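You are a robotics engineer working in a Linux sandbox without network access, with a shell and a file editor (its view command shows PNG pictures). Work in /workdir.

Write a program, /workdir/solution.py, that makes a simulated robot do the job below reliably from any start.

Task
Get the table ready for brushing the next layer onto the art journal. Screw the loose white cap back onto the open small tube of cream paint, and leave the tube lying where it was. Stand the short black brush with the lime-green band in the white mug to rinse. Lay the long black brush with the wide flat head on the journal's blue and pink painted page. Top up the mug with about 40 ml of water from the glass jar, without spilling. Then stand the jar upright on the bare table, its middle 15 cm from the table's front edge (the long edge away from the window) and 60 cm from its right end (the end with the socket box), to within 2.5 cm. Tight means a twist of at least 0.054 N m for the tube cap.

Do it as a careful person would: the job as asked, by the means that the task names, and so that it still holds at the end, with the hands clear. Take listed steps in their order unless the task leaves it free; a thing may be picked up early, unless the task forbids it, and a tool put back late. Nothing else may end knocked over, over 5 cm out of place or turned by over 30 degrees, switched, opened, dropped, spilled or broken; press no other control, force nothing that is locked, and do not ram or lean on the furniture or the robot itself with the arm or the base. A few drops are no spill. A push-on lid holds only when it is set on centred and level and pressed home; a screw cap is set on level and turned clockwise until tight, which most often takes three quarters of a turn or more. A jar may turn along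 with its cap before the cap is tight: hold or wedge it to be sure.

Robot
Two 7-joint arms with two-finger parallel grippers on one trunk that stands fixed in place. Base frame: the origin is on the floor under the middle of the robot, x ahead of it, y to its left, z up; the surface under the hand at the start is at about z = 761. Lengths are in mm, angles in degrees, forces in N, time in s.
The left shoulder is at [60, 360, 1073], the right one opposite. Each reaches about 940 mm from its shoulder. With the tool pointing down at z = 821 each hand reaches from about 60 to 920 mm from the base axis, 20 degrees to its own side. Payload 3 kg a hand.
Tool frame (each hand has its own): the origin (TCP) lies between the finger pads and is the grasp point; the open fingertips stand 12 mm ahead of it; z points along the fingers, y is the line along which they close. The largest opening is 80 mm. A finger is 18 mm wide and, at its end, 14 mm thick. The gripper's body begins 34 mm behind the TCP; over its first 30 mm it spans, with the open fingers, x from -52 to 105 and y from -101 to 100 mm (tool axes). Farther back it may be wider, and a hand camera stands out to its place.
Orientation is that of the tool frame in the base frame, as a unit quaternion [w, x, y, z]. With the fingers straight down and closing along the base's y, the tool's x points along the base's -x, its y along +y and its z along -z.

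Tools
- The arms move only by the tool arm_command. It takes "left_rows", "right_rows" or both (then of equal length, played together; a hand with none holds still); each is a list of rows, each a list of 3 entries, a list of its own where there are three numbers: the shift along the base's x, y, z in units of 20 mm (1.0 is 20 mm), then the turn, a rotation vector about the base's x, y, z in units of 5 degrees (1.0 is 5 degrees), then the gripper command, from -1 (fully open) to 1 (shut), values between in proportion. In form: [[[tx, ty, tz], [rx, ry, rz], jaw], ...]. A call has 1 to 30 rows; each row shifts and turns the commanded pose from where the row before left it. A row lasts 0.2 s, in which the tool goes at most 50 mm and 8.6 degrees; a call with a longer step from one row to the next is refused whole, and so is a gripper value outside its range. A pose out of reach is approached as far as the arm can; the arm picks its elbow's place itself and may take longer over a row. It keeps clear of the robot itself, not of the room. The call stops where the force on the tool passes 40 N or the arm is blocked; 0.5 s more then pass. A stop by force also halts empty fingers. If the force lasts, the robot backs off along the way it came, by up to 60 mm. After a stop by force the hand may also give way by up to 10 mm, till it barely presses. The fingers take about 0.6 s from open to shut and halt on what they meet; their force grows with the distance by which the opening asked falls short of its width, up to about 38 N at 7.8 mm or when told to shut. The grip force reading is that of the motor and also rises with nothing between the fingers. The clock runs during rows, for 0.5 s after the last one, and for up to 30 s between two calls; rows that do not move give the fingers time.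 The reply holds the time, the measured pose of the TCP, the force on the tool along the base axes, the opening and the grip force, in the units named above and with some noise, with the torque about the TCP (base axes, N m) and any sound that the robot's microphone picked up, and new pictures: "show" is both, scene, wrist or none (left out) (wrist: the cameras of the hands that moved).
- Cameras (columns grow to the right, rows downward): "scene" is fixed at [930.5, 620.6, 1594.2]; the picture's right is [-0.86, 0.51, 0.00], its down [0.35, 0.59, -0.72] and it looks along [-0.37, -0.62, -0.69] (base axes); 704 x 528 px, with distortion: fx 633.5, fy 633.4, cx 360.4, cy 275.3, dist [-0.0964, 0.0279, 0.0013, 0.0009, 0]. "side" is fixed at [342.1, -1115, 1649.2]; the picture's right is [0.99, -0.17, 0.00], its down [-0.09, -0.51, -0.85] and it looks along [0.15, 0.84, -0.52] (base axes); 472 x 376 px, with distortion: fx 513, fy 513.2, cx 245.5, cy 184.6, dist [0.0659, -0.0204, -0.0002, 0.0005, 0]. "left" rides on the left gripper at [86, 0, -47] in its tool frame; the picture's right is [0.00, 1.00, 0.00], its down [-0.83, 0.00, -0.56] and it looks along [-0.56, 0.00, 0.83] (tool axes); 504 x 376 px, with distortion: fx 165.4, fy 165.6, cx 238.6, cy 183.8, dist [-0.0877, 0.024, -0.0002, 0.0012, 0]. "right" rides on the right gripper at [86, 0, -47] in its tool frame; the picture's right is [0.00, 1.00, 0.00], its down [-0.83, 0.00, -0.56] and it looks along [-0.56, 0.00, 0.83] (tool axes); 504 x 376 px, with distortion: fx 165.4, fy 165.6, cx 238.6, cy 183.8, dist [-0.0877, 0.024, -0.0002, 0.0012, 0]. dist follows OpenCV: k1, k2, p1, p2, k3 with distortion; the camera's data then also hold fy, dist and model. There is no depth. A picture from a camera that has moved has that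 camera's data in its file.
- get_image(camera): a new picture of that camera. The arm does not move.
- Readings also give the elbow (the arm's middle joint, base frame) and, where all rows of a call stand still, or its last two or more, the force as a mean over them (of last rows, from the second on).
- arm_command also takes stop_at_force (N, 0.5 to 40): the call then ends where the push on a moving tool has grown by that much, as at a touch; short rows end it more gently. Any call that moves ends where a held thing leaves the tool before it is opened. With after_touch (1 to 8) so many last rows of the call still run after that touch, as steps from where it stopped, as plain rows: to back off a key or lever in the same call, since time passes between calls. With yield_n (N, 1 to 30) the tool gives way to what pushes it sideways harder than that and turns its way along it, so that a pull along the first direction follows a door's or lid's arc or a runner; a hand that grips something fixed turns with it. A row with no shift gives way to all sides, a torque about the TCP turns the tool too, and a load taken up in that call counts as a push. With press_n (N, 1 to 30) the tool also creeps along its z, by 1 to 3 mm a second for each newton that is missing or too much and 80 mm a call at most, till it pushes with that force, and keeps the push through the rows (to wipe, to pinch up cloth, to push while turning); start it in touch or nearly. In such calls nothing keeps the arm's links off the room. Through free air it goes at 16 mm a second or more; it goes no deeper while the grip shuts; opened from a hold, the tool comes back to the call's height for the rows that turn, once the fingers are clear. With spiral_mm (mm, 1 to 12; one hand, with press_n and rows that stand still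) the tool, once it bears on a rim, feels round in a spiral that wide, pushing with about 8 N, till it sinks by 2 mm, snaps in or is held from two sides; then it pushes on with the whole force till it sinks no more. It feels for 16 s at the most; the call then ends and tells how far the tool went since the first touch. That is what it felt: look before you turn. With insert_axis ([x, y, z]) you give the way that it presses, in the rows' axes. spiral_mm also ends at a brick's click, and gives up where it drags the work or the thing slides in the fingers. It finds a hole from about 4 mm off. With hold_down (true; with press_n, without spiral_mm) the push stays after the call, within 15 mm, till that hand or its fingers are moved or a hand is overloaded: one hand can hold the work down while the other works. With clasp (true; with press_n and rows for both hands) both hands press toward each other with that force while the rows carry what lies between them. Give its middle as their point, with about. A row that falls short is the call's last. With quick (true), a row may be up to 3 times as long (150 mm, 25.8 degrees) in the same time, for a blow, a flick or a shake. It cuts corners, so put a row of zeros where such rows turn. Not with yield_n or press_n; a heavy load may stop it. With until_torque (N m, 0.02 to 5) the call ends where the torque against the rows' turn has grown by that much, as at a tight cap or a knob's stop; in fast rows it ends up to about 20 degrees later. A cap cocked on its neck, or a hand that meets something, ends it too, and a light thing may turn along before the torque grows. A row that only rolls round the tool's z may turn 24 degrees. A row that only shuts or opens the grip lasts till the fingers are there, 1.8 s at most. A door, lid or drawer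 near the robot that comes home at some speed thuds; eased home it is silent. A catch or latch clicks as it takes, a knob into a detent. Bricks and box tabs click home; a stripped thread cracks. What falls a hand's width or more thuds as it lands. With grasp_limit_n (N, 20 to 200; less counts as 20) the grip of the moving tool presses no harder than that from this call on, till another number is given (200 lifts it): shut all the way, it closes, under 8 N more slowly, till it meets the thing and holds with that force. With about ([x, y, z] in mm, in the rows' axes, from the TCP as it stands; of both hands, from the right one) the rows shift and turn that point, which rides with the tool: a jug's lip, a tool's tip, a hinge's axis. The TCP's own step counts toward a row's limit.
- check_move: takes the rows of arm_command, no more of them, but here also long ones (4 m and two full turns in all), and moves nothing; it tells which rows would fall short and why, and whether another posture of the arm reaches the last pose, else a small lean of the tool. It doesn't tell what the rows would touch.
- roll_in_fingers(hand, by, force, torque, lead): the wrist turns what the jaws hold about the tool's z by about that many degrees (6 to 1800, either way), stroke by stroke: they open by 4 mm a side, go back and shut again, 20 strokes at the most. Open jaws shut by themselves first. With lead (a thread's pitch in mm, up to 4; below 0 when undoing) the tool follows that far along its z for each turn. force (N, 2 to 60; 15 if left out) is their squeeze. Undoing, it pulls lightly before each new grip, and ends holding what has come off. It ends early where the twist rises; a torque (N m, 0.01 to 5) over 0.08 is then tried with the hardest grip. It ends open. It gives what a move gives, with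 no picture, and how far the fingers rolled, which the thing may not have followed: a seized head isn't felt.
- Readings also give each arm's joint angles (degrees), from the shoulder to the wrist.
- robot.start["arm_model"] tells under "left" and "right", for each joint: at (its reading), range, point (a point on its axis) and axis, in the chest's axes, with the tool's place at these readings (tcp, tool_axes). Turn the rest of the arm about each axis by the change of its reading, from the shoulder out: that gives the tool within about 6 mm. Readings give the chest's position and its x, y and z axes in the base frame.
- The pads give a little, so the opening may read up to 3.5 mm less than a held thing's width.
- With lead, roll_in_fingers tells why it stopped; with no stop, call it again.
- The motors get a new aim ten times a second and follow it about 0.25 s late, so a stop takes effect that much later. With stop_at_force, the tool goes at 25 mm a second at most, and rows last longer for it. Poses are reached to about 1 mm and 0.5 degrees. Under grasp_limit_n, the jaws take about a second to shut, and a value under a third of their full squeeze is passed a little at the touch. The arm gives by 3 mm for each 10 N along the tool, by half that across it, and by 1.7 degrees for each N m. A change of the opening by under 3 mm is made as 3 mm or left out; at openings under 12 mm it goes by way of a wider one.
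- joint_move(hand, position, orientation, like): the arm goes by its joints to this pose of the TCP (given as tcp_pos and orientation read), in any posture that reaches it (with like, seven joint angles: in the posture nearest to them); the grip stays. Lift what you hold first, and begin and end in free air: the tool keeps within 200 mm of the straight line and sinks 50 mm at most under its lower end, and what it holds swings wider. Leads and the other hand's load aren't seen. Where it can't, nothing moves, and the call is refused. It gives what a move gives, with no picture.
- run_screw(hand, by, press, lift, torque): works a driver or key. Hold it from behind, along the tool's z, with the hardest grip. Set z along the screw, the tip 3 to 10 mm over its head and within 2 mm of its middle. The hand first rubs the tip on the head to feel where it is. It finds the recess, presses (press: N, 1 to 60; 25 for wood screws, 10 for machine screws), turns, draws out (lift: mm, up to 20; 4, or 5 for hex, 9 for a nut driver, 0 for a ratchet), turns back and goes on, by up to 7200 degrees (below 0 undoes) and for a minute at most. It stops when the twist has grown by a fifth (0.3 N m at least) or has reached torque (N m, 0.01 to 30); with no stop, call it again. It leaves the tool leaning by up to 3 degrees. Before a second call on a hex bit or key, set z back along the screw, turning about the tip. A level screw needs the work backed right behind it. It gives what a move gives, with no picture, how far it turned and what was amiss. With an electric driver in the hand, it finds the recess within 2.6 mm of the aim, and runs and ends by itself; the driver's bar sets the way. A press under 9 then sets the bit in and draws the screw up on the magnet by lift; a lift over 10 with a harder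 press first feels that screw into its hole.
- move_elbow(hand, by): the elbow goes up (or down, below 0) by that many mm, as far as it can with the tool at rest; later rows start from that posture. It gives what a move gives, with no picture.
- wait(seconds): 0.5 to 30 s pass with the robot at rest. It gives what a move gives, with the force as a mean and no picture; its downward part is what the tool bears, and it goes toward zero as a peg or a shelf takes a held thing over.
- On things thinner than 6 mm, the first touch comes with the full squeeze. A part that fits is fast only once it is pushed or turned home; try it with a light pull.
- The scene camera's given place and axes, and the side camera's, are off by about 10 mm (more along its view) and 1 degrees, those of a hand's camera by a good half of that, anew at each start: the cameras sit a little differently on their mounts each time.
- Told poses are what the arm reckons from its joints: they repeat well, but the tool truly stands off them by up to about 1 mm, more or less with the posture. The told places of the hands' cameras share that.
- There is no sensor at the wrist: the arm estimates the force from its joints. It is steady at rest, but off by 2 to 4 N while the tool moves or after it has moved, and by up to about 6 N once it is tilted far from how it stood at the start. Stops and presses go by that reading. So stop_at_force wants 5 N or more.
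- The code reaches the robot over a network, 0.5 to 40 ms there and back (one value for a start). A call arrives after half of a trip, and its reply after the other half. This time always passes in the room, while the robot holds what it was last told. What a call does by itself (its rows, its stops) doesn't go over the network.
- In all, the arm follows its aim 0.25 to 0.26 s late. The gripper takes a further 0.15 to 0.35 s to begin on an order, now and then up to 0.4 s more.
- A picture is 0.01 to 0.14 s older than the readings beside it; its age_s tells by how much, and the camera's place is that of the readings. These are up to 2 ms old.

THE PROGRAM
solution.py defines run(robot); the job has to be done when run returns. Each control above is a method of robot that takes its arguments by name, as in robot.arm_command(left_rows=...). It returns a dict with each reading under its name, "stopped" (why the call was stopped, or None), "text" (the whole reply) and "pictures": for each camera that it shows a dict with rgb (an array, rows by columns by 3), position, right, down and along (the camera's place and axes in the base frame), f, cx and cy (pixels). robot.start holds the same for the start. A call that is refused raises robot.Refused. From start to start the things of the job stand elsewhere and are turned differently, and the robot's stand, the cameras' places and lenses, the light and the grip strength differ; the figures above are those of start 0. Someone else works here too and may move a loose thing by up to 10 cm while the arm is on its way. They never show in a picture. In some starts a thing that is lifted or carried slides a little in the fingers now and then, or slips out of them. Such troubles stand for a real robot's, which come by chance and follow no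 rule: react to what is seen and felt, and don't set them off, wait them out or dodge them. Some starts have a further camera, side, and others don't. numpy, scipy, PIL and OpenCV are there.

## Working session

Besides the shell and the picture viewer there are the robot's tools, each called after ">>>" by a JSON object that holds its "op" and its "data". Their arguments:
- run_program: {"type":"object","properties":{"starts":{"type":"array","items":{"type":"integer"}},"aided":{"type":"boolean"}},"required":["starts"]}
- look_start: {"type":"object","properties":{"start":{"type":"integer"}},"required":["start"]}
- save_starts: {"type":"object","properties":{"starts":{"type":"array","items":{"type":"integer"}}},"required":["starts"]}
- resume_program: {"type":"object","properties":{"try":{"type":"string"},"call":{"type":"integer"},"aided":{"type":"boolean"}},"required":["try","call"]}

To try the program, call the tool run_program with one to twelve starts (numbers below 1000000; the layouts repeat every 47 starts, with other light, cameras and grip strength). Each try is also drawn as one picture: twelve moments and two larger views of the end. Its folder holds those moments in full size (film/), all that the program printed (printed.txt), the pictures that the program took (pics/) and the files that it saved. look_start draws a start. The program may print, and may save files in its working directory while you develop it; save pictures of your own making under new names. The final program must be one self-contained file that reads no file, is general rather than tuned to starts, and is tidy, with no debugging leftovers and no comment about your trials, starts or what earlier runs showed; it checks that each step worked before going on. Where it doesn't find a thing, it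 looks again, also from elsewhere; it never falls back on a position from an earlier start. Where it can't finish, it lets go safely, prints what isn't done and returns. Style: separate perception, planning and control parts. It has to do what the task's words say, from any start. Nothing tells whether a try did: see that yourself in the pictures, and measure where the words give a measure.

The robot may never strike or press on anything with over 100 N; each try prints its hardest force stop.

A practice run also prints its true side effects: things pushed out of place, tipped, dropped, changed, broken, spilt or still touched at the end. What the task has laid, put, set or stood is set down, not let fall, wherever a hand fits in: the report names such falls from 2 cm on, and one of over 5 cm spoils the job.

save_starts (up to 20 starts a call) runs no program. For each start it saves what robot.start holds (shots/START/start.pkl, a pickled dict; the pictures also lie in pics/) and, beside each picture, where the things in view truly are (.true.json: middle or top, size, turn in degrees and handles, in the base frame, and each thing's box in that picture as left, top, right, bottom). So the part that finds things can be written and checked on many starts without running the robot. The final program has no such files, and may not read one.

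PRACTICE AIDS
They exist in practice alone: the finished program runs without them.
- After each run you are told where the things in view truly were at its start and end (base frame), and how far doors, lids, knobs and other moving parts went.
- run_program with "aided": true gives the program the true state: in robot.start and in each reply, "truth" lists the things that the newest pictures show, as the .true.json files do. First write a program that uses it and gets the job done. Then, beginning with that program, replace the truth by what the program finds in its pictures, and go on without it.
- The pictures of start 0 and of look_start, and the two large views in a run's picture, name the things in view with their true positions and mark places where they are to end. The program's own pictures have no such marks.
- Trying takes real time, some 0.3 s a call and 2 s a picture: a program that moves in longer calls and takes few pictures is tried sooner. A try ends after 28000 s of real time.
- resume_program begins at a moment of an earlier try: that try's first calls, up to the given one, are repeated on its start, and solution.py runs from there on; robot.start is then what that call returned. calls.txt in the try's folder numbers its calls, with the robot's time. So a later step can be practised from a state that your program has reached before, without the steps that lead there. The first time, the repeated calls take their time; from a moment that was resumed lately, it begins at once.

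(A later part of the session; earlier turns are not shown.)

```bash
cd /workdir && sed -n 150,300p runs/059_start46/calls.txt | awk '{printf "%s:%s:%s  ", $1,$2,$4} END{print ""}'; ls runs/059_start46/pics | grep png | sort -n | sed -n 20,90p | tr '\n' ' '; cat tmp/ends.py; grep -n "tube" src/p2*.py src/p3*.py
```

```text
150:270.4:get_image  151:272.2:arm_command  152:273.2:wait  153:273.2:get_image  154:274.8:arm_command  155:275.8:wait  156:275.9:get_image  157:277.3:arm_command  158:279.8:arm_command  159:281.5:arm_command  160:283.9:arm_command  161:286.0:arm_command  162:290.6:arm_command  163:292.6:wait  164:294.3:arm_command  165:296.5:arm_command  166:299.3:arm_command  167:300.9:arm_command  168:301.6:arm_command  169:304.3:arm_command  170:308.8:joint_move  171:310.9:arm_command  172:313.9:joint_move  173:315.8:arm_command  174:316.8:arm_command  175:317.8:wait  176:317.8:get_image  177:320.0:arm_command  178:321.0:wait  179:321.0:get_image  180:323.1:arm_command  181:324.1:wait  182:324.2:get_image  183:326.5:arm_command  184:327.5:wait  185:327.6:get_image  186:328.7:arm_command  187:334.0:joint_move  188:335.6:arm_command  189:336.6:wait  190:336.6:get_image  191:338.3:arm_command  192:342.4:joint_move  193:344.7:joint_move  194:346.2:arm_command  195:347.3:arm_command  196:348.3:wait  197:348.3:get_image  198:351.5:arm_command  199:352.5:wait  200:352.5:get_image  201:355.0:arm_command  202:356.1:wait  203:356.1:get_image  204:358.8:arm_command  205:359.8:wait  206:359.9:get_image  207:361.8:arm_command  208:362.8:wait  209:362.8:get_image  210:364.6:arm_command  211:368.2:joint_move  212:369.9:arm_command  213:370.9:wait  214:370.9:get_image  215:392.7:arm_command  216:398.5:joint_move  217:400.6:arm_command  218:401.7:wait  219:401.7:get_image  220:404.1:arm_command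  221:405.1:wait  222:405.1:get_image  223:406.7:arm_command  224:407.7:wait  225:407.7:get_image  226:408.7:arm_command  227:410.8:arm_command  228:412.5:arm_command  229:414.6:arm_command  230:416.6:arm_command  231:418.3:arm_command  232:421.2:joint_move  233:423.0:arm_command  234:424.0:wait  235:424.0:get_image  236:426.2:arm_command  237:427.2:wait  238:427.2:get_image  239:429.1:arm_command  240:430.1:wait  241:430.1:get_image  242:431.4:arm_command  243:433.9:arm_command  244:435.6:arm_command  245:439.3:arm_command  246:441.1:arm_command  247:442.8:arm_command  248:444.6:arm_command  249:446.8:arm_command  250:449.1:arm_command  251:450.4:arm_command  252:451.1:arm_command  253:453.9:arm_command  254:458.6:joint_move  255:461.4:arm_command  256:463.8:joint_move  257:465.1:arm_command  258:466.1:arm_command  259:467.1:wait  260:467.1:get_image  261:469.2:arm_command  262:470.3:wait  263:470.3:get_image  264:472.4:arm_command  265:473.4:wait  266:473.5:get_image  267:476.0:arm_command  268:477.0:wait  269:477.0:get_image  270:478.1:arm_command  271:483.5:joint_move  272:485.0:arm_command  273:486.0:wait  274:486.0:get_image  275:487.8:arm_command  276:491.9:joint_move  277:494.1:joint_move  278:495.6:arm_command  279:496.7:arm_command  280:497.7:wait  281:497.7:get_image  282:500.9:arm_command  283:501.9:wait  284:501.9:get_image  285:504.4:arm_command  286:505.4:wait  287:505.5:get_image  288:508.2:arm_command  289:509.2:wait  290:509.2:get_image  291:511.2:arm_command  292:512.2:wait  293:512.2:get_image  294:514.0:arm_command  295:517.6:joint_move  296:519.3:arm_command  297:520.3:wait  298:520.3:get_image  299:528.3:arm_command  300:532.7:joint_move  
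083_left.png 087_left.png 112_left.png 115_left.png 118_left.png 122_left.png 127_left.png 135_right.png 139_right.png 142_right.png 145_right.png 149_right.png 154_right.png 160_right.png 163_right.png 167_right.png 178_left.png 181_left.png 184_left.png 207_left.png 210_left.png 213_left.png 216_left.png 222_left.png 229_right.png 233_right.png 236_right.png 239_right.png 242_right.png 247_right.png 253_right.png 256_right.png 259_right.png 270_left.png 273_left.png 276_left.png 297_left.png 300_left.png 303_left.png 306_left.png 311_left.png 319_right.png 322_right.png 325_right.png 328_right.png 331_right.png 337_right.png 344_left.png 347_left.png 350_left.png 354_left.png 359_left.png 366_right.png 369_right.png 372_right.png 376_right.png 381_right.png 387_right.png 390_right.png 393_right.png 403_left.png 407_left.png 410_left.png 430_left.png 433_left.png 436_left.png 439_left.png 444_left.png 452_right.png 455_right.png 458_right.png import sys,glob,cv2,numpy as np
ims=[]
for d in sys.argv[2:]:
    f=sorted(glob.glob(d+'/film/*.png'))[-1]; im=cv2.imread(f)
    im=im[150:520,170:640]; im=cv2.resize(im,None,fx=1.35,fy=1.35,interpolation=cv2.INTER_CUBIC)
    cv2.putText(im,d.split('_')[-1],(5,22),0,0.8,(0,255,255),2); ims.append(im)
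while len(ims)%3: ims.append(ims[0]*0)
cv2.imwrite(sys.argv[1],np.vstack([np.hstack(ims[i:i+3]) for i in range(0,len(ims),3)]))
src/p2b.py:63:def tube_cues(eye, gap):
src/p2b.py:158:         "tube": Looks(tube_cues, 0.52, PALE, 12, 118, 39, 10, -5),
src/p2d.py:4:    """The tip of the upright tube's neck, where a dot of paint lies in a white ring."""
src/p3_planning.py:142:        elif name == "tube":
src/p3_planning.py:420:def tube_grip(tube):
src/p3_planning.py:421:    return pose(tube.point(TABLE + TUBE_GRIP_HEIGHT, TUBE_GRIP_AHEAD), tool_axes(tube.yaw, TUBE_SLOPE))
src/p3_planning.py:424:def tube_transfer(level, other, round_about):
src/p3_planning.py:425:    """Two poses between a hold of the level tube and another hold of it, and the cost of that way round."""
src/p3_planning.py:435:def tube_options(arm, poses, cost, held):
src/p3_planning.py:436:    """Routes with the tube; held is the tool's pose as seen from the plain grip of tube_grip."""
src/p3_planning.py:442:def plan_tube_grip(arm, scene):
src/p3_planning.py:443:    """Takes the tube and holds it neck up over the bare table, the fingers towards the other arm."""
src/p3_planning.py:446:    grips = np.tile(tube_grip(scene.things["tube"]), (len(x), 1, 1))
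src/p3_planning.py:448:    turned, tipped, cost = tube_transfer(near, shown, round_about)
src/p3_planning.py:451:    return cheapest([feasible_routes(tube_options(arm, poses, cost, np.eye(4)), Relief(scene, ["tube"]))])
src/p3_planning.py:454:def plan_tube_return(arm, scene, start, posture, held, home):
src/p3_planning.py:455:    starts, finals = np.tile(start @ np.linalg.inv(held), (2, 1, 1)), np.tile(tube_grip(home), (2, 1, 1))
src/p3_planning.py:457:    turned, tipped, cost = tube_transfer(near, starts, np.arange(2))
src/p3_planning.py:459:    options = tube_options(arm, {name: plain @ held for name, plain in poses.items()}, cost, held)
src/p3_planning.py:460:    return cheapest([feasible_routes(options, Relief(scene, ["tube"]), posture)])
src/p3_planning.py:463:def plan_tube_laying(arm, scene, held, home):
src/p3_planning.py:464:    """Brings the held tube down to its home from travel height."""
src/p3_planning.py:465:    finals = (tube_grip(home) @ held)[None]
src/p3_planning.py:466:    options = tube_options(arm, descent(arm, finals, shifted(finals, UP * 55)), np.zeros(1), held)
src/p3_planning.py:467:    return cheapest([feasible_routes(options, Relief(scene, ["tube"]))])
src/p3_planning.py:470:def plan_tube_shift(arms, scene, home):
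src/p3_planning.py:471:    """Takes a strayed tube in any way that lets the hand lay it back at its home."""
src/p3_planning.py:474:    grips, relief, routes = tube_grip(scene.things["tube"]) @ held, Relief(scene, ["tube"]), []
src/p3_planning.py:477:        routes += feasible_routes(tube_options(arm, poses, np.abs(lean) / 20, held), relief)
src/p3_planning.py:479:                       lambda route: plan_tube_return(arms[route.side], scene, route.poses["lifted"], route.postures["lifted"],
```

```bash
cd /workdir && sed -n 345,395p src/p4_control.py; sed -n 398,500p src/p3_planning.py
```

```text
        holder.glide(*(route.poses[stage] for stage in ("turned", "tipped", "shown")), shift=20.0, spin=5.0)
        self.set_cap_on_neck(turner, holder)
        self.screw_on(turner, holder)
        self.put_tube_home(holder)

    def lay_cap_flat(self):
        hand, route = self.fetch("tipped cap", lambda: plan_cap_laying(self.arms, self.scene), 30, 38)
        hand.glide(route.poses["tipped"], spin=4.0)
        hand.feel(shifted(route.poses["laid"], -UP * 3), slow=15)
        hand.open(70)
        hand.glide(route.poses["away"], shift=15.0)
        self.survey()

    def turn_cap_over(self, giver, taker):
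        """Passes an upturned cap from one hand to the other, which puts it down with its hole below."""
        _, offer = self.fetch("cap", lambda: plan_cap_offering(self.arms, self.scene), 30, 38)
        giver.glide(offer.poses["raised"], offer.poses["offered"], shift=25.0, spin=5.0)
        route = plan_cap_taking(taker.arm, self.scene, giver.pose)
        self.enter(route, "cap").open(route.opening)
        taker.glide(route.poses["above"], route.poses["near"], shift=25.0)
        if taker.feel(route.poses["final"], slow=12) < 3:
            taker.shut()
        giver.check_load()
        if not 30 < taker.width < 38:
            taker.open(route.opening)
            taker.glide(route.poses["near"], shift=15.0)
            raise Mishap("the cap could not be passed to the other hand")
        taker.load = Load("cap", taker.width)
        giver.open(offer.opening)
        giver.glide(offer.poses["withdrawn"], shift=15.0)
        self.put_cap_down(taker)
        self.survey()

    def set_cap_on_neck(self, turner, holder):
        """Looks at the neck from three sides and lowers the cap onto it."""
        guess = carried(holder.pose, NECK_IN_HAND[None])[0]
        stops, views = neck_viewpoints(guess), []
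        turner.glide(shifted(turner.pose, UP * (stops[0, 2, 3] + 25 - turner.pose[2, 3])), shifted(stops[0], UP * 25), shift=30.0)
        for stop in stops:
            turner.glide(stop)
            views.append(self.look(turner))
        holder.check_load()
        neck = find_neck(views, guess)
        if neck is None:
            raise Mishap("the tube's neck cannot be made out")
        touching = pose(neck + UP * (CAP_GRIP_HEIGHT - 1.5), CAPPING_AXES)
        turner.glide(shifted(touching, UP * 16), shifted(touching, UP * 7), shift=12.0)
        turner.feel(shifted(touching, -UP * 12), slow=19)
        turner.stay(5, press_n=6)

    def screw_on(self, turner, holder):
def plan_cap_offering(arms, scene):
    """The right hand takes an upturned cap and holds it out, with its closed end towards the left hand."""
    yaw, x, height, roll = combinations(np.arange(-120.0, 181, 30), [60.0, 120], [160.0, 200], np.arange(0.0, 360, 45))
    grips = pose(scene.things["cap"].point(TABLE + CAP_GRIP_HEIGHT), tool_axes(yaw))
    offered = pose(np.stack([scene.jar_goal.x + x, 0 * x, TABLE + height], -1), tool_axes(90, 90, roll))
    poses = descent(arms["right"], grips, shifted(grips, UP * 45)) | {
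        "lifted": shifted(grips, UP * 45), "raised": shifted(grips, UP * (height[:, None] - CAP_GRIP_HEIGHT)),
        "offered": offered, "withdrawn": shifted(offered, -100 * offered[:, :3, 2])}
    cost = np.linalg.norm(difference(grips, offered)[1], axis=1) / 90 + height / 100
    return with_sequel(feasible_routes(Options(arms["right"], poses, cost, 56, "final"), Relief(scene, ["cap"])),
                       lambda route: route.poses["offered"].tobytes(),
                       lambda route: plan_cap_taking(arms["left"], scene, route.poses["offered"]))


def plan_cap_taking(arm, scene, offered):
    """Grips the offered cap from the other side, the fingers crossing those that hold it."""
    finals = offered @ pose(UP * (2 * CAP_GRIP_HEIGHT - CAP_HEIGHT), turn(UP, [90.0, -90]) @ TOOL_DOWN)
    options = Options(arm, descent(arm, finals, shifted(finals, -80 * finals[:, :3, 2])), np.zeros(2), 60, "final")
    return with_sequel(feasible_routes(options, Relief(scene, ["cap"])), lambda route: posture_kind(route, "final"),
                       lambda route: plan_cap_return(arm, scene, route.poses["final"], route.postures["final"]))


def tube_grip(tube):
    return pose(tube.point(TABLE + TUBE_GRIP_HEIGHT, TUBE_GRIP_AHEAD), tool_axes(tube.yaw, TUBE_SLOPE))


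def tube_transfer(level, other, round_about):
    """Two poses between a hold of the level tube and another hold of it, and the cost of that way round."""
    yaw = yaw_of(level[:, :3, 1]) - 90
    way = wrap(yaw_of(other[:, :3, 1]) - 90 - yaw)
    way = way - 360 * np.sign(way) * round_about
    pitch = np.degrees(np.arccos((-other[:, 2, 2]).clip(-1, 1)))
    turned, tipped = (pose((level + share * (other - level))[:, :3, 3] * [1, 1, 0] + UP * height[:, None], tool_axes(yaw + share * way, lean))
                      for share, lean, height in ((0.45, TUBE_SLOPE, level[:, 2, 3] + 15), (0.8, pitch / 2, other[:, 2, 3])))
    return turned, tipped, np.where(np.abs(way) < 300, np.abs(way) / 180, np.inf)


def tube_options(arm, poses, cost, held):
    """Routes with the tube; held is the tool's pose as seen from the plain grip of tube_grip."""
    held = np.broadcast_to(held, (len(cost), 4, 4))
    crimp = carried(np.linalg.inv(held), np.array([[TUBE_GRIP_AHEAD + TUBE_LENGTH / 2, y, 0] for y in (-26, 0, 26)]))
    return Options(arm, poses, cost, 66, "final", crimp, ("lifted", "turned", "tipped", "shown"), {"held": held})


def plan_tube_grip(arm, scene):
    """Takes the tube and holds it neck up over the bare table, the fingers towards the other arm."""
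    x, y, height, yaw, round_about = combinations([60.0, 20, 100], [0.0, 60, 120], [150.0, 175, 200], [-90.0, -75, -105], [0, 1])
    shown = pose(np.stack([scene.jar_goal.x + x, y, TABLE + height], -1), tool_axes(yaw, 90))
    grips = np.tile(tube_grip(scene.things["tube"]), (len(x), 1, 1))
    near = shifted(grips, UP * 55)
    turned, tipped, cost = tube_transfer(near, shown, round_about)
    poses = descent(arm, grips, near) | {"lifted": near, "turned": turned, "tipped": tipped, "shown": shown}
    cost = cost + np.abs(x - 60) / 80 + np.abs(y - 40) / 150 + (height - 150) / 60 + np.abs(yaw + 90) / 30
    return cheapest([feasible_routes(tube_options(arm, poses, cost, np.eye(4)), Relief(scene, ["tube"]))])


def plan_tube_return(arm, scene, start, posture, held, home):
    starts, finals = np.tile(start @ np.linalg.inv(held), (2, 1, 1)), np.tile(tube_grip(home), (2, 1, 1))
    near = shifted(finals, UP * 55)
    turned, tipped, cost = tube_transfer(near, starts, np.arange(2))
    poses = {"start": starts, "tipped": tipped, "turned": turned, "near": near, "final": finals}
    options = tube_options(arm, {name: plain @ held for name, plain in poses.items()}, cost, held)
    return cheapest([feasible_routes(options, Relief(scene, ["tube"]), posture)])


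def plan_tube_laying(arm, scene, held, home):
    """Brings the held tube down to its home from travel height."""
    finals = (tube_grip(home) @ held)[None]
    options = tube_options(arm, descent(arm, finals, shifted(finals, UP * 55)), np.zeros(1), held)
    return cheapest([feasible_routes(options, Relief(scene, ["tube"]))])


def plan_tube_shift(arms, scene, home):
    """Takes a strayed tube in any way that lets the hand lay it back at its home."""
    lean, roll = combinations([0.0, 18, -18, 33, -33], [0.0, 180])
    held = pose(-UP * np.abs(lean)[:, None] / 10, turn([0, 1, 0], lean) @ turn(UP, roll))
    grips, relief, routes = tube_grip(scene.things["tube"]) @ held, Relief(scene, ["tube"]), []
    for arm in arms.values():
        poses = descent(arm, grips, shifted(grips, UP * 55)) | {"lifted": shifted(grips, UP * 55)}
        routes += feasible_routes(tube_options(arm, poses, np.abs(lean) / 20, held), relief)
    return with_sequel(routes, lambda route: posture_kind(route, "lifted"),
                       lambda route: plan_tube_return(arms[route.side], scene, route.poses["lifted"], route.postures["lifted"],
                                                      route.notes["held"], home))


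def brush_grip(scene, name, shape):
    """Pinches of a lying brush, one for each row of shape: distance from the tip, pitch, roll, cant and skew.

    Also gives where the brush's tip and end then are in the tool frame, and the way to a close journal edge.
    """
    brush, length, radius = scene.things[name], BRUSH_LENGTH[name], BRUSH_RADIUS[name]
    reach, pitch, roll, cant, skew = shape.T
    page = scene.things["page"]
    floor = TABLE + PAGE_HEIGHT * on_page(page, brush.point(0.0))
    opening = brush_opening(np.abs(skew).max())
    axes = turn(brush.along, cant) @ tool_axes(brush.yaw, pitch, roll)
    lowest = (finger_points(opening) @ np.swapaxes(axes, 1, 2))[..., 2].min(1)
    upward = turn(brush.along, cant) @ UP
    position = brush.point(floor + radius, length / 2 - reach) + upward * ((0.8 - radius - lowest) / upward[:, 2])[:, None]
    held = carried(np.linalg.inv(pose(position, axes)), brush.point(floor + radius, [length / 2, -length / 2]))
    outward = heading(brush.yaw + 90) * np.sign((page.point(0.0) - position) @ heading(brush.yaw + 90))[:, None]
    along, gaps = combinations([-FINGER_HALF_WIDTH, FINGER_HALF_WIDTH], np.arange(0, 30, 0.25))
    blocked = on_page(page, position[:, None] + along[:, None] * brush.along + gaps[:, None] * outward[:, None], 1.0)
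```

```bash
cd /workdir && python - <<'E'
import cv2,numpy as np
d='runs/059_start46/pics/'
names=['087_left','112_left','178_left','181_left','184_left','207_left','210_left','270_left','273_left','276_left','297_left','300_left']
ims=[]
for n in names:
    im=cv2.imread(d+n+'.png'); cv2.putText(im,n,(5,22),0,0.8,(0,255,255),2); ims.append(im)
cv2.imwrite('tmp/m46.png',np.vstack([np.hstack(ims[i:i+3]) for i in range(0,12,3)]))
E
cat src/p2b.py | sed -n 55,284p
```

```text
    middle, lying = UP * CAP_RADIUS, pose([-CAP_HEIGHT / 2, 0, CAP_RADIUS], turn(Y_AXIS, 90))
    mirror = np.where(eye * X_AXIS < 0, -1, 1)
    outline = carried(lying, drum_outline(carried(np.linalg.inv(lying), eye * mirror), CAP_RADIUS - 0.3, CAP_HEIGHT)[0]) * mirror
    sight = unit(middle - eye)
    return [border(outline, unit(np.cross(sight, np.cross(outline - middle, sight))), PALE, gap),
            Cue(ring(5, 2 * CAP_RADIUS - 2), ring(CAP_RADIUS + 14, CAP_RADIUS), PALE, 0.5)]


def tube_cues(eye, gap):
    along = np.linspace(-61, 46, 14)
    centres = along[:, None] * [1, 0, np.tan(np.radians(TUBE_SLOPE))] + UP * 10.5
    widths, depths = np.interp(along, [-65, 50], [23, TUBE_RADIUS]), np.interp(along, [-53, 0, 50], [1, 11.5, TUBE_RADIUS])
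    stripe = points_at([-25, -10, 5, 20], -10, 0) + np.outer([14, 19, 23, 27], UP)
    return [flanks(eye, centres[:7], widths[:7], depths[:7], PALE, gap), flanks(eye, centres[7:], widths[7:], depths[7:], PALE, gap),
            border(points_at(-65, np.linspace(-20, 20, 7), 1.5), -X_AXIS, PALE, gap),
            Cue(stripe, stripe * [1, -1, 1], TAN, 0.4)]


def handle_cue(eye, along, radii, height, gap):
    radii = np.interp(along, *radii)
    return flanks(eye, points_at(along, 0, height), radii, radii, DARK, gap, 2.0)


def lime_band_cues(eye, gap, stop, height=4.5):
    """The short brush's handle, from its end up to the stop."""
    band = points_at([-80, -77, -74], 0, height)
    return [handle_cue(eye, np.linspace(-66, stop, 12), ([-87, 15, 42], [2.8, 4.6, 4.2]), height, gap),
            Cue(band, band + X_AXIS * 17, LIME), border(points_at(-70.5, 0, height + 1.5), X_AXIS, LIME, gap, 0.3)]


def short_brush_cues(eye, gap):
    return lime_band_cues(eye, gap, 38) + [border(points_at(42, [-1, 1], 7), X_AXIS, DARK, gap, 0.5),
                                           Cue(points_at(83, [-2, 2], 5), points_at(60, [-1, 1], 6), PINK, 0.5)]


def long_brush_cues(eye, gap):
    along = np.r_[np.linspace(-110, -2, 12), 34, 41, 48]
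    head = points_at(109, [-6, -2, 2, 6], 7)
    return [handle_cue(eye, along, ([-115, -10, 53], [3, 5.8, 5]), 6, gap),
            border(points_at([-115, 53], 0, 8), np.outer([-1, 1], X_AXIS), DARK, gap, 0.7),
            Cue(np.vstack([head, head]), np.vstack([head - X_AXIS * 16, head + X_AXIS * 17]), DARK)]


def mug_cues(_eye, gap):
    outward = ring(1, 0, 40)
    return [Cue(ring(MUG_BORE - gap, MUG_HEIGHT, 40), ring(MUG_BORE + min(gap, 2), MUG_HEIGHT, 40), DARK, 2.0),
            Cue(outward * 26 + UP * MUG_HEIGHT, ring(MUG_BORE + 2, MUG_HEIGHT, 40), DARK)]


def glass_ring_cues(eye, gap):
    """The bright rings of the jar's rim and thread."""
    cues = []
    for radius, z, thickness in JAR_RINGS:
        centres = ring(radius, z, 32)
        outward = unit(np.cross(np.cross(UP, centres), centres - eye))
        more, less = (np.concatenate([centres + outward * offset, centres - outward * offset], -2)
                      for offset in (max(thickness - gap, 0), thickness + gap))
        cues.append(Cue(more, less, GLASS, 1.5 if z == JAR_RINGS[0][1] else 0.5))
    return cues


def jar_cues(eye, gap):
    radii = np.full(6, JAR_RADIUS)
    base = turn(UP, yaw_of(eye[..., 0, :]))[..., None, :, :] @ heading(np.linspace(-60, 60, 12))[..., None]
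    from_aside = np.clip(np.mean(np.hypot(eye[..., 0], eye[..., 1]) / eye[..., 2]) / 0.3, 0.1, 1)
    return [flanks(eye, points_at(0, 0, np.linspace(12, 48, 6)), radii, radii, DARK * 2, gap, from_aside),
            border(base[..., 0] * JAR_RADIUS + UP * 5, base[..., 0], DARK * 2, gap, 0.6 * from_aside)] + glass_ring_cues(eye, gap)


def page_cues(_eye, gap):
    along, top = np.linspace(-95, 95, 20), PAGE_HEIGHT
    sides = points_at(along, [-PAGE_WIDTH / 2, PAGE_WIDTH / 2], top)
    ends = points_at([-PAGE_LENGTH / 2, PAGE_LENGTH / 2], np.linspace(-70, 70, 15), top)
    return [border(sides, np.sign(sides * Y_AXIS), GLASS * 0.6, gap), border(ends, np.sign(ends * X_AXIS), GLASS * 0.6, gap),
            Cue(points_at(along, [-64, 64], top), points_at(along, [-6, 6], top), BLUE)]


@dataclass
class Looks:
    """How a thing is searched for: as a patch of one tone in a top view at some height, then by its cues."""
    cues: object
    least_score: float
    tone: np.ndarray
    height: float
    length: float
    width: float
    surround: float
    ahead: float = 0.0
    aside: float = 0.0

    @property
    def round(self):
        return self.length == self.width

    def outside(self, offsets, yaw):
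        """How far points lie outside the patch, given their offsets from its middle."""
        local = np.abs(np.abs(offsets @ turn(UP, yaw)[:2, :2]) - [0, self.aside])
        return np.linalg.norm(local, axis=-1) - self.width / 2 if self.round else (local - [self.length / 2, self.width / 2]).max(-1)


LOOKS = {"page": Looks(page_cues, 0.3, BLUE, PAGE_HEIGHT, PAGE_LENGTH, 22, 16, aside=63),
         "mug": Looks(mug_cues, 0.35, DARK, MUG_HEIGHT, 76, 76, 5),
         "jar": Looks(jar_cues, 0.3, DARK, 20, 68, 68, 14),
         "tube": Looks(tube_cues, 0.52, PALE, 12, 118, 39, 10, -5),
         "cap": Looks(cap_cues, 0.55, PALE, 15, 34, 34, 10),
         "tipped cap": Looks(tipped_cap_cues, 0.55, PALE, 22, 20, 34, 10),
         "long brush": Looks(long_brush_cues, 0.44, DARK, 6, 168, 9, 6, -31),
         "short brush": Looks(short_brush_cues, 0.44, DARK, 4.5, 112, 7, 6, -14)}


# ---- finding things

MOVED_REACH = 114.0


def evidence(views, cues, frames, spread=0.0):
    """How well the views bear out the cues in each of the frames, from -1 to 1, and the share of them that is seen."""
    total = weight = seen = 0.0
    for view in views:
        eye = carried(np.linalg.inv(frames), view.centre[None])
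        pixel = float(np.linalg.norm(eye, axis=-1).mean()) / view.matrix[0, 0]
        parts = cues(eye, max(spread, 1.1 * pixel))
        pairs = [np.stack(np.broadcast_arrays(carried(frames, cue.more), carried(frames, cue.less))) for cue in parts]
        more, less = view.colours(np.concatenate(pairs, -2))
        counts = [pair.shape[-2] for pair in pairs]
        support = np.tanh(((more - less) * np.repeat([cue.tone for cue in parts], counts, 0)).sum(-1))
        shares = np.isfinite(support) * np.repeat([cue.weight / count for cue, count in zip(parts, counts)], counts)
        total = total + (np.nan_to_num(support) * shares).sum(-1) / pixel ** 2
        weight = weight + shares.sum(-1) / pixel ** 2
        seen = np.maximum(seen, shares.sum(-1) / sum(cue.weight for cue in parts))
    return total / np.maximum(weight, 1e-9) * np.minimum(1, seen / 0.4), seen


def climb(score, start, scales, steps):
    """Pattern search for the best parameters, by ever smaller steps; score takes parameter sets and the step."""
    best = np.array(start, float)
    moves = np.stack(combinations(*[[0.0, -scale, scale] if scale else [0.0] for scale in scales]), -1)
    for step in steps:
        for _ in range(4):
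            choice = int(np.argmax(score(best + moves * step, step)))
            best = best + moves[choice] * step
            if not choice:
                break
    return best


def top_view(views, grid, z, tone):
    """The tone that most views show on a level plane, each view taken against its own surroundings."""
    points = grid.points(z)
    layers = np.array([np.where(view.sharpness(points) > 0.14, view.colours(points) @ tone, np.nan) for view in views], np.float32)
    coarse = [blurred(layer[::6, ::6], 10 / grid.step) for layer in layers]
    layers -= [cv2.resize(np.nan_to_num(layer, nan=np.nan_to_num(layer).sum() / max(np.isfinite(layer).sum(), 1)), grid.shape[::-1])
               for layer in coarse]
    return median_of(layers)


def median_of(layers):
    """The median along the first axis, leaving out what is not a number."""
    ordered, count = np.sort(layers, 0), np.isfinite(layers).sum(0)[None]
    return sum(np.take_along_axis(ordered, index.clip(0), 0)[0] for index in ((count - 1) // 2, count // 2)) / 2


def likely_spots(views, looks, grid, floor, count):
    """The places and turns at which the thing's patch stands out most in the top view."""
    image = np.nan_to_num(top_view(views, grid, floor + looks.height, looks.tone)).clip(-1.2, 1.2)
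    reach = int((np.hypot(looks.length / 2, looks.width / 2 + looks.aside) + looks.surround) / grid.step) + 1
    offsets = np.moveaxis(np.mgrid[-reach:reach + 1, -reach:reach + 1], 0, -1) * grid.step
    yaws, responses = [0.0] if looks.round else np.arange(0, 180, min(8, 35 * looks.width / looks.length + 1.5)), []
    for yaw in yaws:
        inner, outer = ((0.5 - (looks.outside(offsets, yaw) - margin) / grid.step).clip(0, 1) for margin in (0, looks.surround))
        kernel = inner / inner.sum() - (outer - inner) / (outer - inner).sum()
        responses.append(cv2.filter2D(image, -1, kernel, borderType=cv2.BORDER_CONSTANT))
    best, turns, places, spots = np.max(responses, 0), np.argmax(responses, 0), grid.points(0)[..., :2], []
    for _ in range(count):
        cell = np.unravel_index(best.argmax(), best.shape)
        yaw = yaws[turns[cell]]
        spots += [Spot(*(places[cell] - looks.ahead * heading(way)[:2]), wrap(way)) for way in [yaw, yaw + 180][:2 - looks.round]]
        offsets = places - places[cell]
        best[(looks.outside(offsets, yaw) < 5) | (np.linalg.norm(offsets, axis=-1) < 15)] = -np.inf
    return spots


def resting_frames(name, places, page):
    """Frames of a thing at places given as x, y and yaw. It may lie on the journal, and a brush may lean on it."""
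    frames = pose(places * [1, 1, 0] + UP * TABLE, turn(UP, places[:, 2]))
    if page is None or name in ("page", "mug", "jar"):
        return frames
    along = np.linspace(-0.5, 0.5, 21) * BRUSH_LENGTH.get(name, 0.0)
    over = on_page(page, carried(frames.mean(0), np.outer(along, X_AXIS)), -2)
    if over[10] or not over.any():
        return shifted(frames, UP * PAGE_HEIGHT * over[10])
    edge = along[over][np.abs(along[over]).argmin()]
    slope = PAGE_HEIGHT / (edge + np.sign(edge) * along[-1])
    return frames @ pose(UP * abs(slope) * along[-1], turn(-Y_AXIS, np.degrees(slope)))


def fitted(views, name, spot, page, steps=(3.0, 1.5, 0.7, 0.3)):
    """The spot near the given one that the views bear out best, and how well they do."""
    looks = LOOKS[name]

    def score(places, spread):
        return evidence(views, looks.cues, resting_frames(name, places, page), spread)[0]

    best = climb(score, [spot.x, spot.y, spot.yaw], [1, 1, 0 if looks.round else np.degrees(2 / looks.length)], steps)
    return Spot(*map(float, best)), float(score(best[None], 0.0)[0])


def best_fit(views, name, spots, page):
    rough = sorted((fitted(views, name, spot, page, (4.0,)) for spot in spots), key=lambda fit: -fit[1])
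    return max((fitted(views, name, spot, page) for spot, _ in rough[:4]), key=lambda fit: fit[1])


def spots_on_table(views, name, grid, page, count):
    floors = [TABLE] if page is None or name in ("page", "mug", "jar") else [TABLE, TABLE + PAGE_HEIGHT]
    return [spot for floor in floors for spot in likely_spots(views, LOOKS[name], grid, floor, count)]


def spots_nearby(views, name, spot, page):
    """Where a thing may have been moved to: the best places for it as it lay, and those that a top view suggests."""
    places = Grid.around(spot, MOVED_REACH, 6.0).points(spot.yaw).reshape(-1, 3)
    scores = evidence(views, LOOKS[name].cues, resting_frames(name, places, None), 4.0)[0]
    grid = Grid.around(spot, MOVED_REACH + LOOKS[name].length / 2, 1.5)
    return [Spot(*places[i]) for i in np.argsort(-scores)[:4]] + spots_on_table(views, name, grid, page, 4)


def share_seen(views, name, spot, page):
    return evidence(views, LOOKS[name].cues, resting_frames(name, np.array([[spot.x, spot.y, spot.yaw]]), page))[1][0]


def is_upturned(views, cap, page):
```

View /workdir/tmp/m46.png

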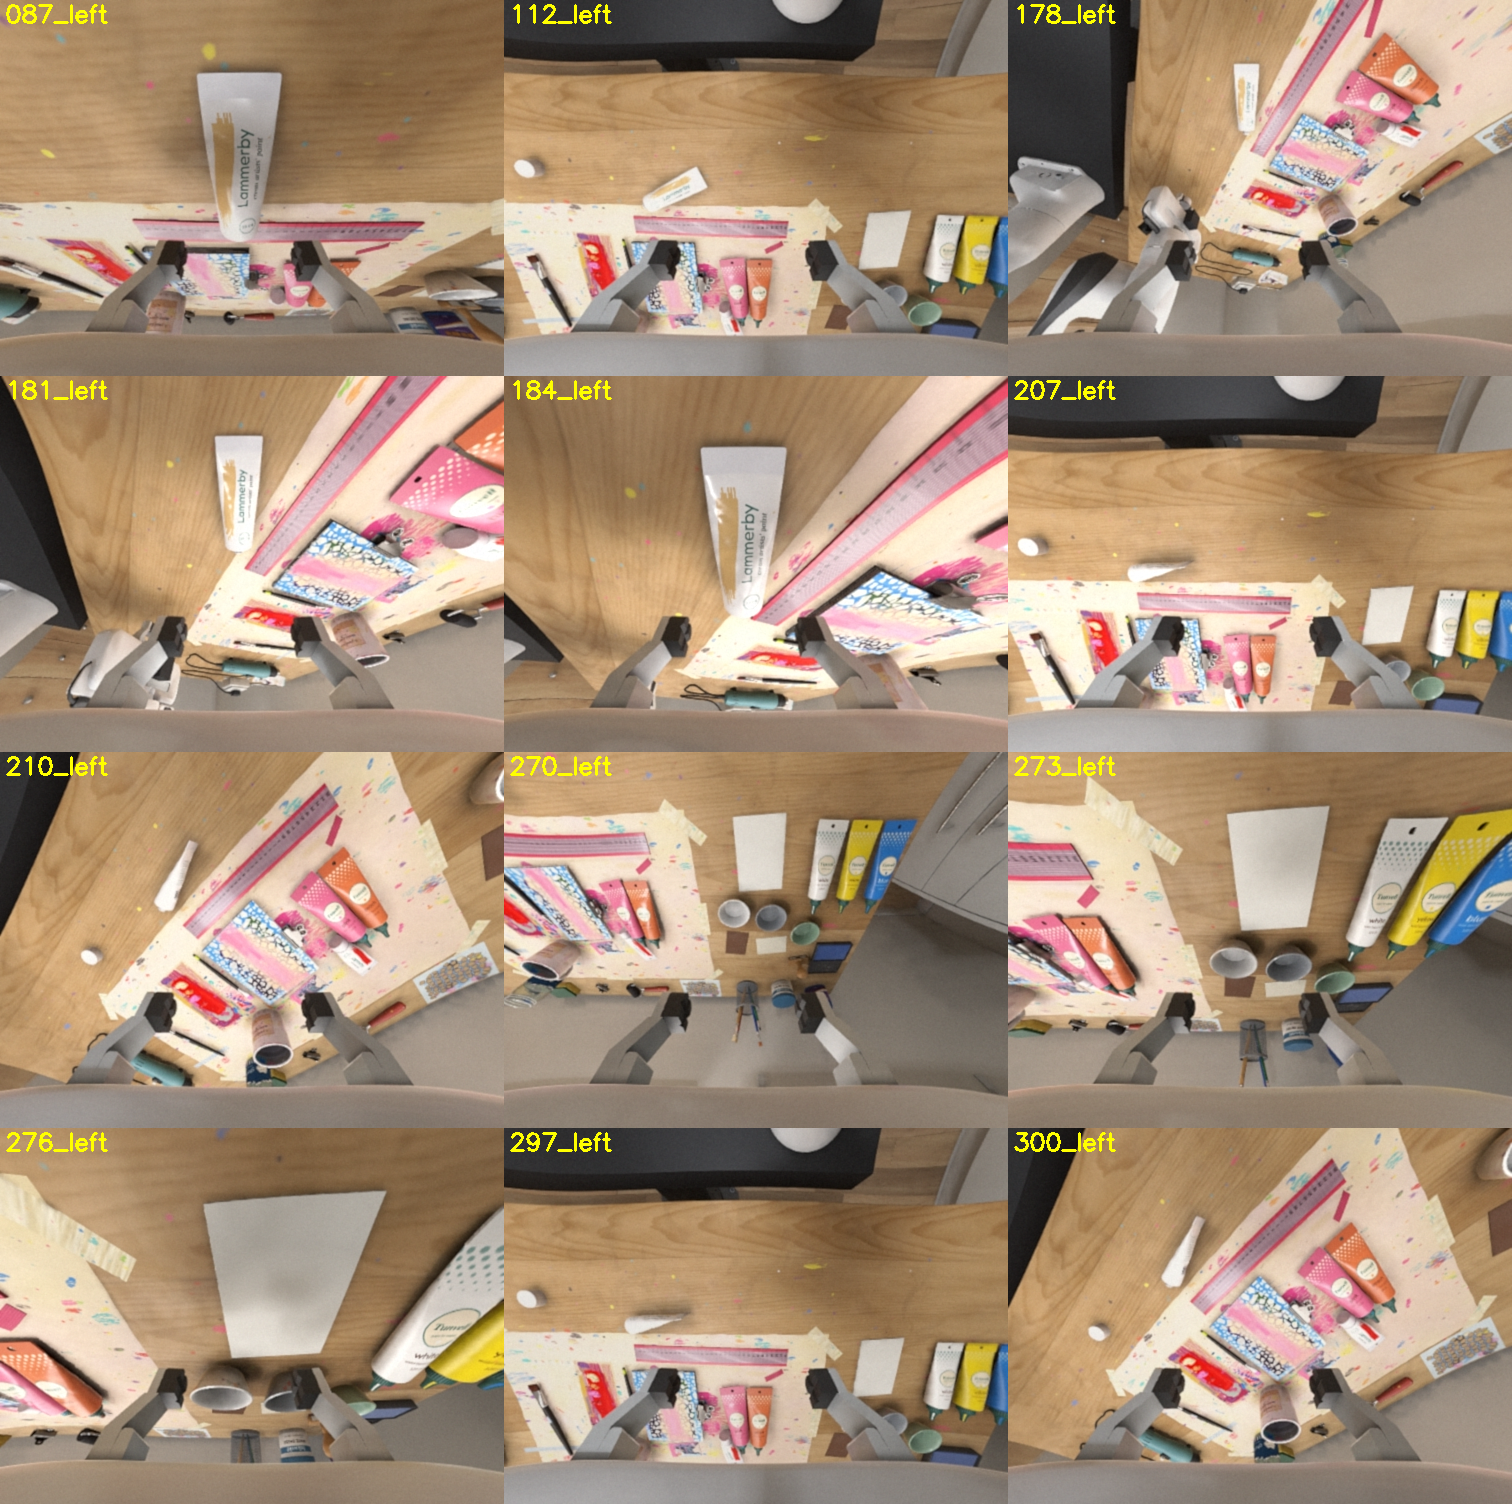

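```bash
cd /workdir && cat src/p2d.py; cat src/p2c.py
```

```text
def find_neck(views, guess):
    """The tip of the upright tube's neck, where a dot of paint lies in a white ring."""
    def score(tips, _=None):
        dot, white = (np.array([view.colours(tips[:, None] + ring(radius, 0, 12)) @ YELLOW for view in views]) for radius in (1.5, 4.3))
        return np.nan_to_num(np.tanh(dot - white)).mean((0, 2))

    across = np.arange(-12, 12.1, 1.5)
    tips = guess + points_at(across, across, np.arange(-21, 12.1, 1.5))
    tip = climb(score, tips[score(tips).argmax()], [1, 1, 1], (0.8, 0.4, 0.2))
    return tip if score(tip[None])[0] > 0.45 else None


def standing_frames(mug, stances):
    """Frames of the short brush in the mug, given the side on which it leans on the rim and the place of its tip."""
    rim = mug.point(TABLE + MUG_HEIGHT) + heading(stances[:, 0]) * (MUG_BORE - 4)
    tip = mug.point(TABLE + MUG_FLOOR + 3) + heading(stances[:, 0]) * stances[:, 1:2] + heading(stances[:, 0] + 90) * stances[:, 2:]
    down = unit(tip - rim)
    level = unit(np.cross(UP, down))
    return pose(tip - down * BRUSH_LENGTH["short brush"] / 2, np.stack([down, level, np.cross(down, level)], -1))


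def find_standing_brush(views, mug, least_score):
    """The tip and the end of the short brush as it leans in the mug, if it is there."""
    def score(stances, spread):
        return evidence(views, lambda eye, gap: lime_band_cues(eye, gap, -30, 0.0), standing_frames(mug, stances), spread)[0]

    stances = np.stack(combinations(np.arange(0.0, 360, 6), np.arange(-38, 1, 9.5), np.arange(-27, 28, 9)), -1)
    stances = stances[np.hypot(stances[:, 1], stances[:, 2]) < MUG_BORE + 2]
    fits = np.array([climb(score, stances[i], [2, 2, 2], (1.5, 0.7)) for i in np.argsort(-score(stances, 3.0))[:6]])
    scores = score(fits, 0.0)
    ends = carried(standing_frames(mug, fits)[scores.argmax()], np.outer([0.5, -0.5], X_AXIS) * BRUSH_LENGTH["short brush"])
    return ends if scores.max() > least_score else None


def band_has_shifted(before, after):
    """Whether the lime band of the pinched short brush shows elsewhere between the fingers than it did before."""
    def band_row(view):
        window = view.outline_mask(carried(view.tool, points_at([-36, 36], [-4, 4], [-4, 16])))
        lime = window * ((view.raw - view.camera.cast) @ LIME)
        rows = np.nonzero(lime > max(0.7, lime.max() / 2))[0]
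        return rows.mean() if len(rows) > 5 else np.nan

    return abs(np.nan_to_num(band_row(after)) - band_row(before)) > 4


def find_held_jar(view, held):
    """The tool's pose in the frame of the jar, which may have slid between the pads, from the bright rings of its neck."""
    def frames(slides):
        return view.tool @ shifted(np.linalg.inv(held), slides)

    def score(slides, spread):
        return evidence([view], glass_ring_cues, frames(slides), spread)[0]

    slides = points_at(np.arange(-24, 24.1, 1.5), 0, np.arange(-12, 12.1, 1.5))
    fits = np.array([climb(score, start, [1, 0.5, 1], (1.0, 0.5, 0.25)) for start in (np.zeros(3), slides[score(slides, 1.0).argmax()])])
    scores = score(fits, 0.0) - [0, 0.03]
    return np.linalg.inv(frames(fits)[scores.argmax()]) @ view.tool if scores.max() > 0.25 else held


def water_level(view, spot):
    """How high the water stands in the jar, seen from above; None if its outline is not clear.

    The jar's rings tell how far off it is. The water is a green disc with a dark edge.
    """
    def rings(shifts, spread):
        return evidence([view], glass_ring_cues, pose(spot.point(TABLE) + shifts, np.eye(3)), spread)[0]

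    def outline(shifts, _=None):
        inner, edge, beside, outer = (view.colours(base + shifts[:, None] + ring(WATER_RADIUS + offset, 0, 72))
                                      for offset in (-1.2, -0.45, 0.45, 1.5))
        green_within, green_without = (np.tanh(4 * colours @ GREEN + 1.2) for colours in (inner, outer))
        return np.nan_to_num(np.tanh(5 * (edge - beside) @ DARK).clip(0) + (green_within - green_without) / 2).mean(1)

    base = spot.point(TABLE) + climb(rings, np.zeros(3), [1, 1, 1], (1.0, 0.5, 0.25, 0.12))
    across = np.arange(-1.5, 1.6, 0.5)
    shifts = points_at(across, across, np.arange(25, 88.1, 1))
    best = climb(outline, shifts[outline(shifts).argmax()], [0.5, 0.5, 1], (0.4, 0.2, 0.1))
    return float(best[2]) if outline(best[None])[0] > 0.5 else None


class Sight:
    """Keeps the scene up to date from the pictures that the hands take."""
    WORK_AREA = Grid(290, 1080, -560, 560, 2.0)
    LEAST_STRICTNESS = 0.75

    def __init__(self, scene):
        self.scene = scene
        self.cameras = {side: Camera() for side in SIDES}
        self.strictness = 1.0

    def view(self, side, picture, tool, opening):
        return View(self.cameras[side], picture, tool, opening)

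    def take_in(self, views):
        """Reads the whole table from the views of a survey; gives the names of what it could not find.

        Fainter evidence will do for a thing that is where it was last seen, and after surveys in vain.
        """
        scene, things, standing = self.scene, {}, None
        if scene.clutter is None:
            calibrate(views)
            balance_colours(views)
        for name in THINGS:
            if name == "cap" and scene.capped or name == "short brush" and standing is not None:
                continue
            name, spot, score = self.search(views, name, things.get("page"))
            things[name] = spot
            unmoved = name in scene.things and scene.things[name].distance(spot) < 12
            if score < LOOKS[name].least_score * (0.6 if unmoved else self.strictness):
                self.strictness = max(self.LEAST_STRICTNESS, self.strictness - 0.04)
                return [name]
            if name == "mug":
                things[name] = replace(spot, yaw=handle_direction(views, spot))
                strictness = self.strictness if scene.standing_brush is None else self.LEAST_STRICTNESS
                standing = find_standing_brush(views, things[name], 0.35 * strictness)
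        scene.jar_goal = scene.jar_goal or find_jar_goal(views, things["page"])
        if scene.jar_goal is None:
            return ["the table's edges"]
        scene.things, scene.standing_brush, self.strictness = things, standing, 1.0
        scene.cap_upturned = "cap" in things and is_upturned(views, things["cap"], things["page"])
        scene.clutter = find_clutter(views, scene)
        return []

    def search(self, views, name, page):
        """The name, the best spot and the score of a thing. A cap that fits badly may be standing on its rim."""
        known = [self.scene.things[name]] if name in self.scene.things else []
        spot, score = best_fit(views, name, spots_on_table(views, name, self.WORK_AREA, page, 8) + known, page)
        if name == "cap" and score < 0.64:
            tipped = self.search(views, "tipped cap", page)
            if tipped[2] > 0.74 * self.strictness:
                return tipped
        return name, spot, score

    def follow(self, name, views):
        """Updates a thing from ever newer views, and the tall things near it; tells whether the thing is still to be seen."""
        for other in {"mug", "jar"} & set(self.scene.things) - {name}:
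            self.relocate(other, views[-1], 0.45)
        found = self.relocate(name, views[-1], LOOKS[name].least_score)
        if found == "in place":
            spot, score = fitted(views, name, self.scene.things[name], self.scene.things["page"])
            if score > LOOKS[name].least_score:
                self.put(name, spot)
        return found != "lost"

    def relocate(self, name, view, least_score):
        """Checks a thing against one view, and looks round for it where its known place fits less than well."""
        known, page = self.scene.things[name], self.scene.things["page"]
        if share_seen([view], name, known, page) < 0.5:
            return "hidden"
        score = fitted([view], name, known, page)[1]
        if score < least_score + 0.1:
            spot, better = best_fit([view], name, spots_nearby([view], name, known, page), page)
            if better > max(score + 0.2, least_score) and share_seen([view], name, spot, page) > 0.6:
                self.put(name, spot)
                return "moved"
        return "in place" if score > 0.6 * least_score else "lost"

    def put(self, name, spot):
        scene, known = self.scene, self.scene.things[name]
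        if LOOKS[name].round:
            spot = replace(spot, yaw=known.yaw)
        elif name in ("page", "tipped cap"):
            spot = replace(spot, yaw=known.yaw + wrap(2 * (spot.yaw - known.yaw)) / 2)
        if name == "mug" and scene.standing_brush is not None:
            scene.standing_brush = scene.standing_brush + spot.point(0.0) - known.point(0.0)
        scene.things[name] = spot


def likeness(colours, tint, tolerance):
    """From 1 for colours of this tint, however bright, down to 0 for others."""
    return np.exp(-((colours - colours[..., 1:2] - tint) ** 2).sum(-1) / tolerance ** 2)


def table_edge(views, inside, yaws, length, reach):
    """The first straight line, going from a point towards one of the yaws, at which the wood ends. Gives a spot on it."""
    depths, outward = np.arange(0.0, reach, 2), heading(yaws)[:, None, None]
    points = inside + depths[:, None, None] * outward + np.linspace(-0.5, 0.5, 24)[:, None] * length * heading(yaws + 90)[:, None, None]
    layers = []
    for view in views:
        wood, inner, outer = (view.colours(points + offset * outward) for offset in (-14, -2.5, 2.5))
        step = likeness(wood, WOOD_TINT, 0.15) * np.tanh(1.5 * np.linalg.norm(inner - outer, axis=-1))
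        layers.append(np.where(view.sharpness(points) > 0.14, step, np.nan))
    strength = ndimage.gaussian_filter1d(np.nan_to_num(median_of(np.array(layers))).mean(-1), 1.5, 1)
    if strength.max() < 0.1:
        return None
    first = np.argmax(strength.max(0) > 0.5 * strength.max())
    way, depth = np.unravel_index(strength[:, :first + 12].argmax(), (len(yaws), len(depths[:first + 12])))
    return Spot(*(inside + depths[depth] * heading(yaws[way]))[:2], yaws[way])


def find_jar_goal(views, page):
    front = table_edge(views, page.point(TABLE - 1) * [1, 0, 1] - X_AXIS * 150, 180 + np.arange(-8, 8.1, 0.5), 600, 450)
    if front is None:
        return None
    end = table_edge(views, front.point(TABLE - 1, -JAR_FROM_FRONT) + heading(front.yaw + 90) * 350, np.array([front.yaw + 90]), 220, 700)
    return end and Spot(*end.point(0.0, -JAR_FROM_RIGHT)[:2])


def handle_direction(views, mug):
    """The side on which the views show a thin grey loop beside the mug."""
    loop = np.array([[48, 54, 61, 65, 67, 68, 67, 64, 60, 54], [0.0] * 10, [80, 80, 76, 70, 63, 55, 48, 40, 32, 27]]).T
    yaws = np.arange(-180.0, 180, 3)
    points, ridges = carried(pose(mug.point(TABLE), turn(UP, yaws)), loop), []
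    for view in views:
        across = 8.5 * unit(np.cross(np.gradient(points, axis=1), points - view.centre))
        middle, left, right = (view.colours(points + side * across) for side in (0, -1, 1))
        ridge = np.linalg.norm(2 * middle - left - right, axis=-1) - np.linalg.norm(left - right, axis=-1)
        greyer = np.minimum((middle - left) @ VIOLET, (middle - right) @ VIOLET)
        support = likeness(middle, MUG_TINT, 0.1) * (np.tanh(3 * ridge) + np.tanh(3 * greyer))
        sight = points[..., None, :] + np.arange(0, 150, 6)[:, None] * unit(view.centre - points)[..., None, :] - mug.point(TABLE)
        hidden = ((np.linalg.norm(sight[..., :2], axis=-1) < MUG_RADIUS + 3) & (sight[..., 2] < MUG_HEIGHT + 3)).any(-1)
        ridges.append(np.where(hidden, np.nan, support * view.sharpness(points) ** 2))
    ridges = np.concatenate(ridges, 1)
    score = np.nansum(ridges - np.nanmedian(ridges), 1) / np.sqrt(np.isfinite(ridges).sum(1) + 4)
    return float(yaws[ndimage.gaussian_filter1d(score, 0.8, mode="wrap").argmax()])


def height_map(views, hidden):
    """For each cell of the table, the height at which the views agree best on its colour.

    The hidden point sets are blanked out of the views.
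    """
    views = [copy.copy(view) for view in views]
    for view in views:
        view.image = cv2.GaussianBlur(view.image, (0, 0), 0.6)
        for points in hidden:
            view.blank(points, 2)

    def layers(z):
        points = CLUTTER_GRID.points(TABLE + z)
        return np.array([np.where(view.sharpness(points)[..., None] > 0.16, view.colours(points), np.nan) for view in views])

    def discord(colours):
        return np.nansum(np.minimum(np.linalg.norm(colours - median_of(colours), axis=-1), 0.4), 0)

    ground = layers(0)
    exposures = median_of((ground - median_of(ground)).reshape(len(views), -1, 3).transpose(1, 0, 2))[:, None, None]
    ground -= exposures
    heights, gains = np.arange(0.0, 100, 6), []
    for z in heights:
        raised = layers(z) - exposures + 0 * ground
        gain = (discord(ground + 0 * raised) - discord(raised)) / (np.isfinite(raised[..., 0]).sum(0) + 1)
        gain -= 0.25 * np.nan_to_num(likeness(median_of(raised), WOOD_TINT, 0.15)) * (z > 0)
        gains.append(cv2.GaussianBlur(gain.astype(np.float32), (0, 0), 1.8) - 0.0009 * z - 0.008 * (z > 0))
    best = heights[np.argmax(gains, 0)].astype(np.float32)
    return cv2.morphologyEx(cv2.medianBlur(best, 5), cv2.MORPH_OPEN, np.ones((3, 3)))


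def find_clutter(views, scene):
    """The heights of whatever stands on the table besides the things of the job."""
    things, cells = scene.things, CLUTTER_GRID.points(0)[..., :2]
    heights = height_map(views, [things[name].point(TABLE) + np.vstack([ring(radius + 2, 0), ring(radius + 2, top)])
                                 for name, radius, top in (("mug", MUG_RADIUS, MUG_HEIGHT), ("jar", JAR_RADIUS, JAR_HEIGHT))])
    keep = (heights > 12) & (cells > [scene.jar_goal.x - JAR_FROM_FRONT + 40, scene.jar_goal.y - JAR_FROM_RIGHT]).all(-1)
    for name, spot in things.items():
        if name in BRUSH_LENGTH:
            keep &= (np.abs((cells - [spot.x, spot.y]) @ turn(UP, spot.yaw)[:2, :2]) > [BRUSH_LENGTH[name] / 2 + 14, 14]).any(-1)
        elif name != "page":
            keep &= LOOKS[name].outside(cells - [spot.x, spot.y], spot.yaw) > 22
    labels, _ = ndimage.label(keep)
    keep &= (np.bincount(labels.ravel()) > 30)[labels]
    return cv2.dilate(np.where(keep, heights + 6, 0).astype(np.float32), np.ones((3, 3)))
```

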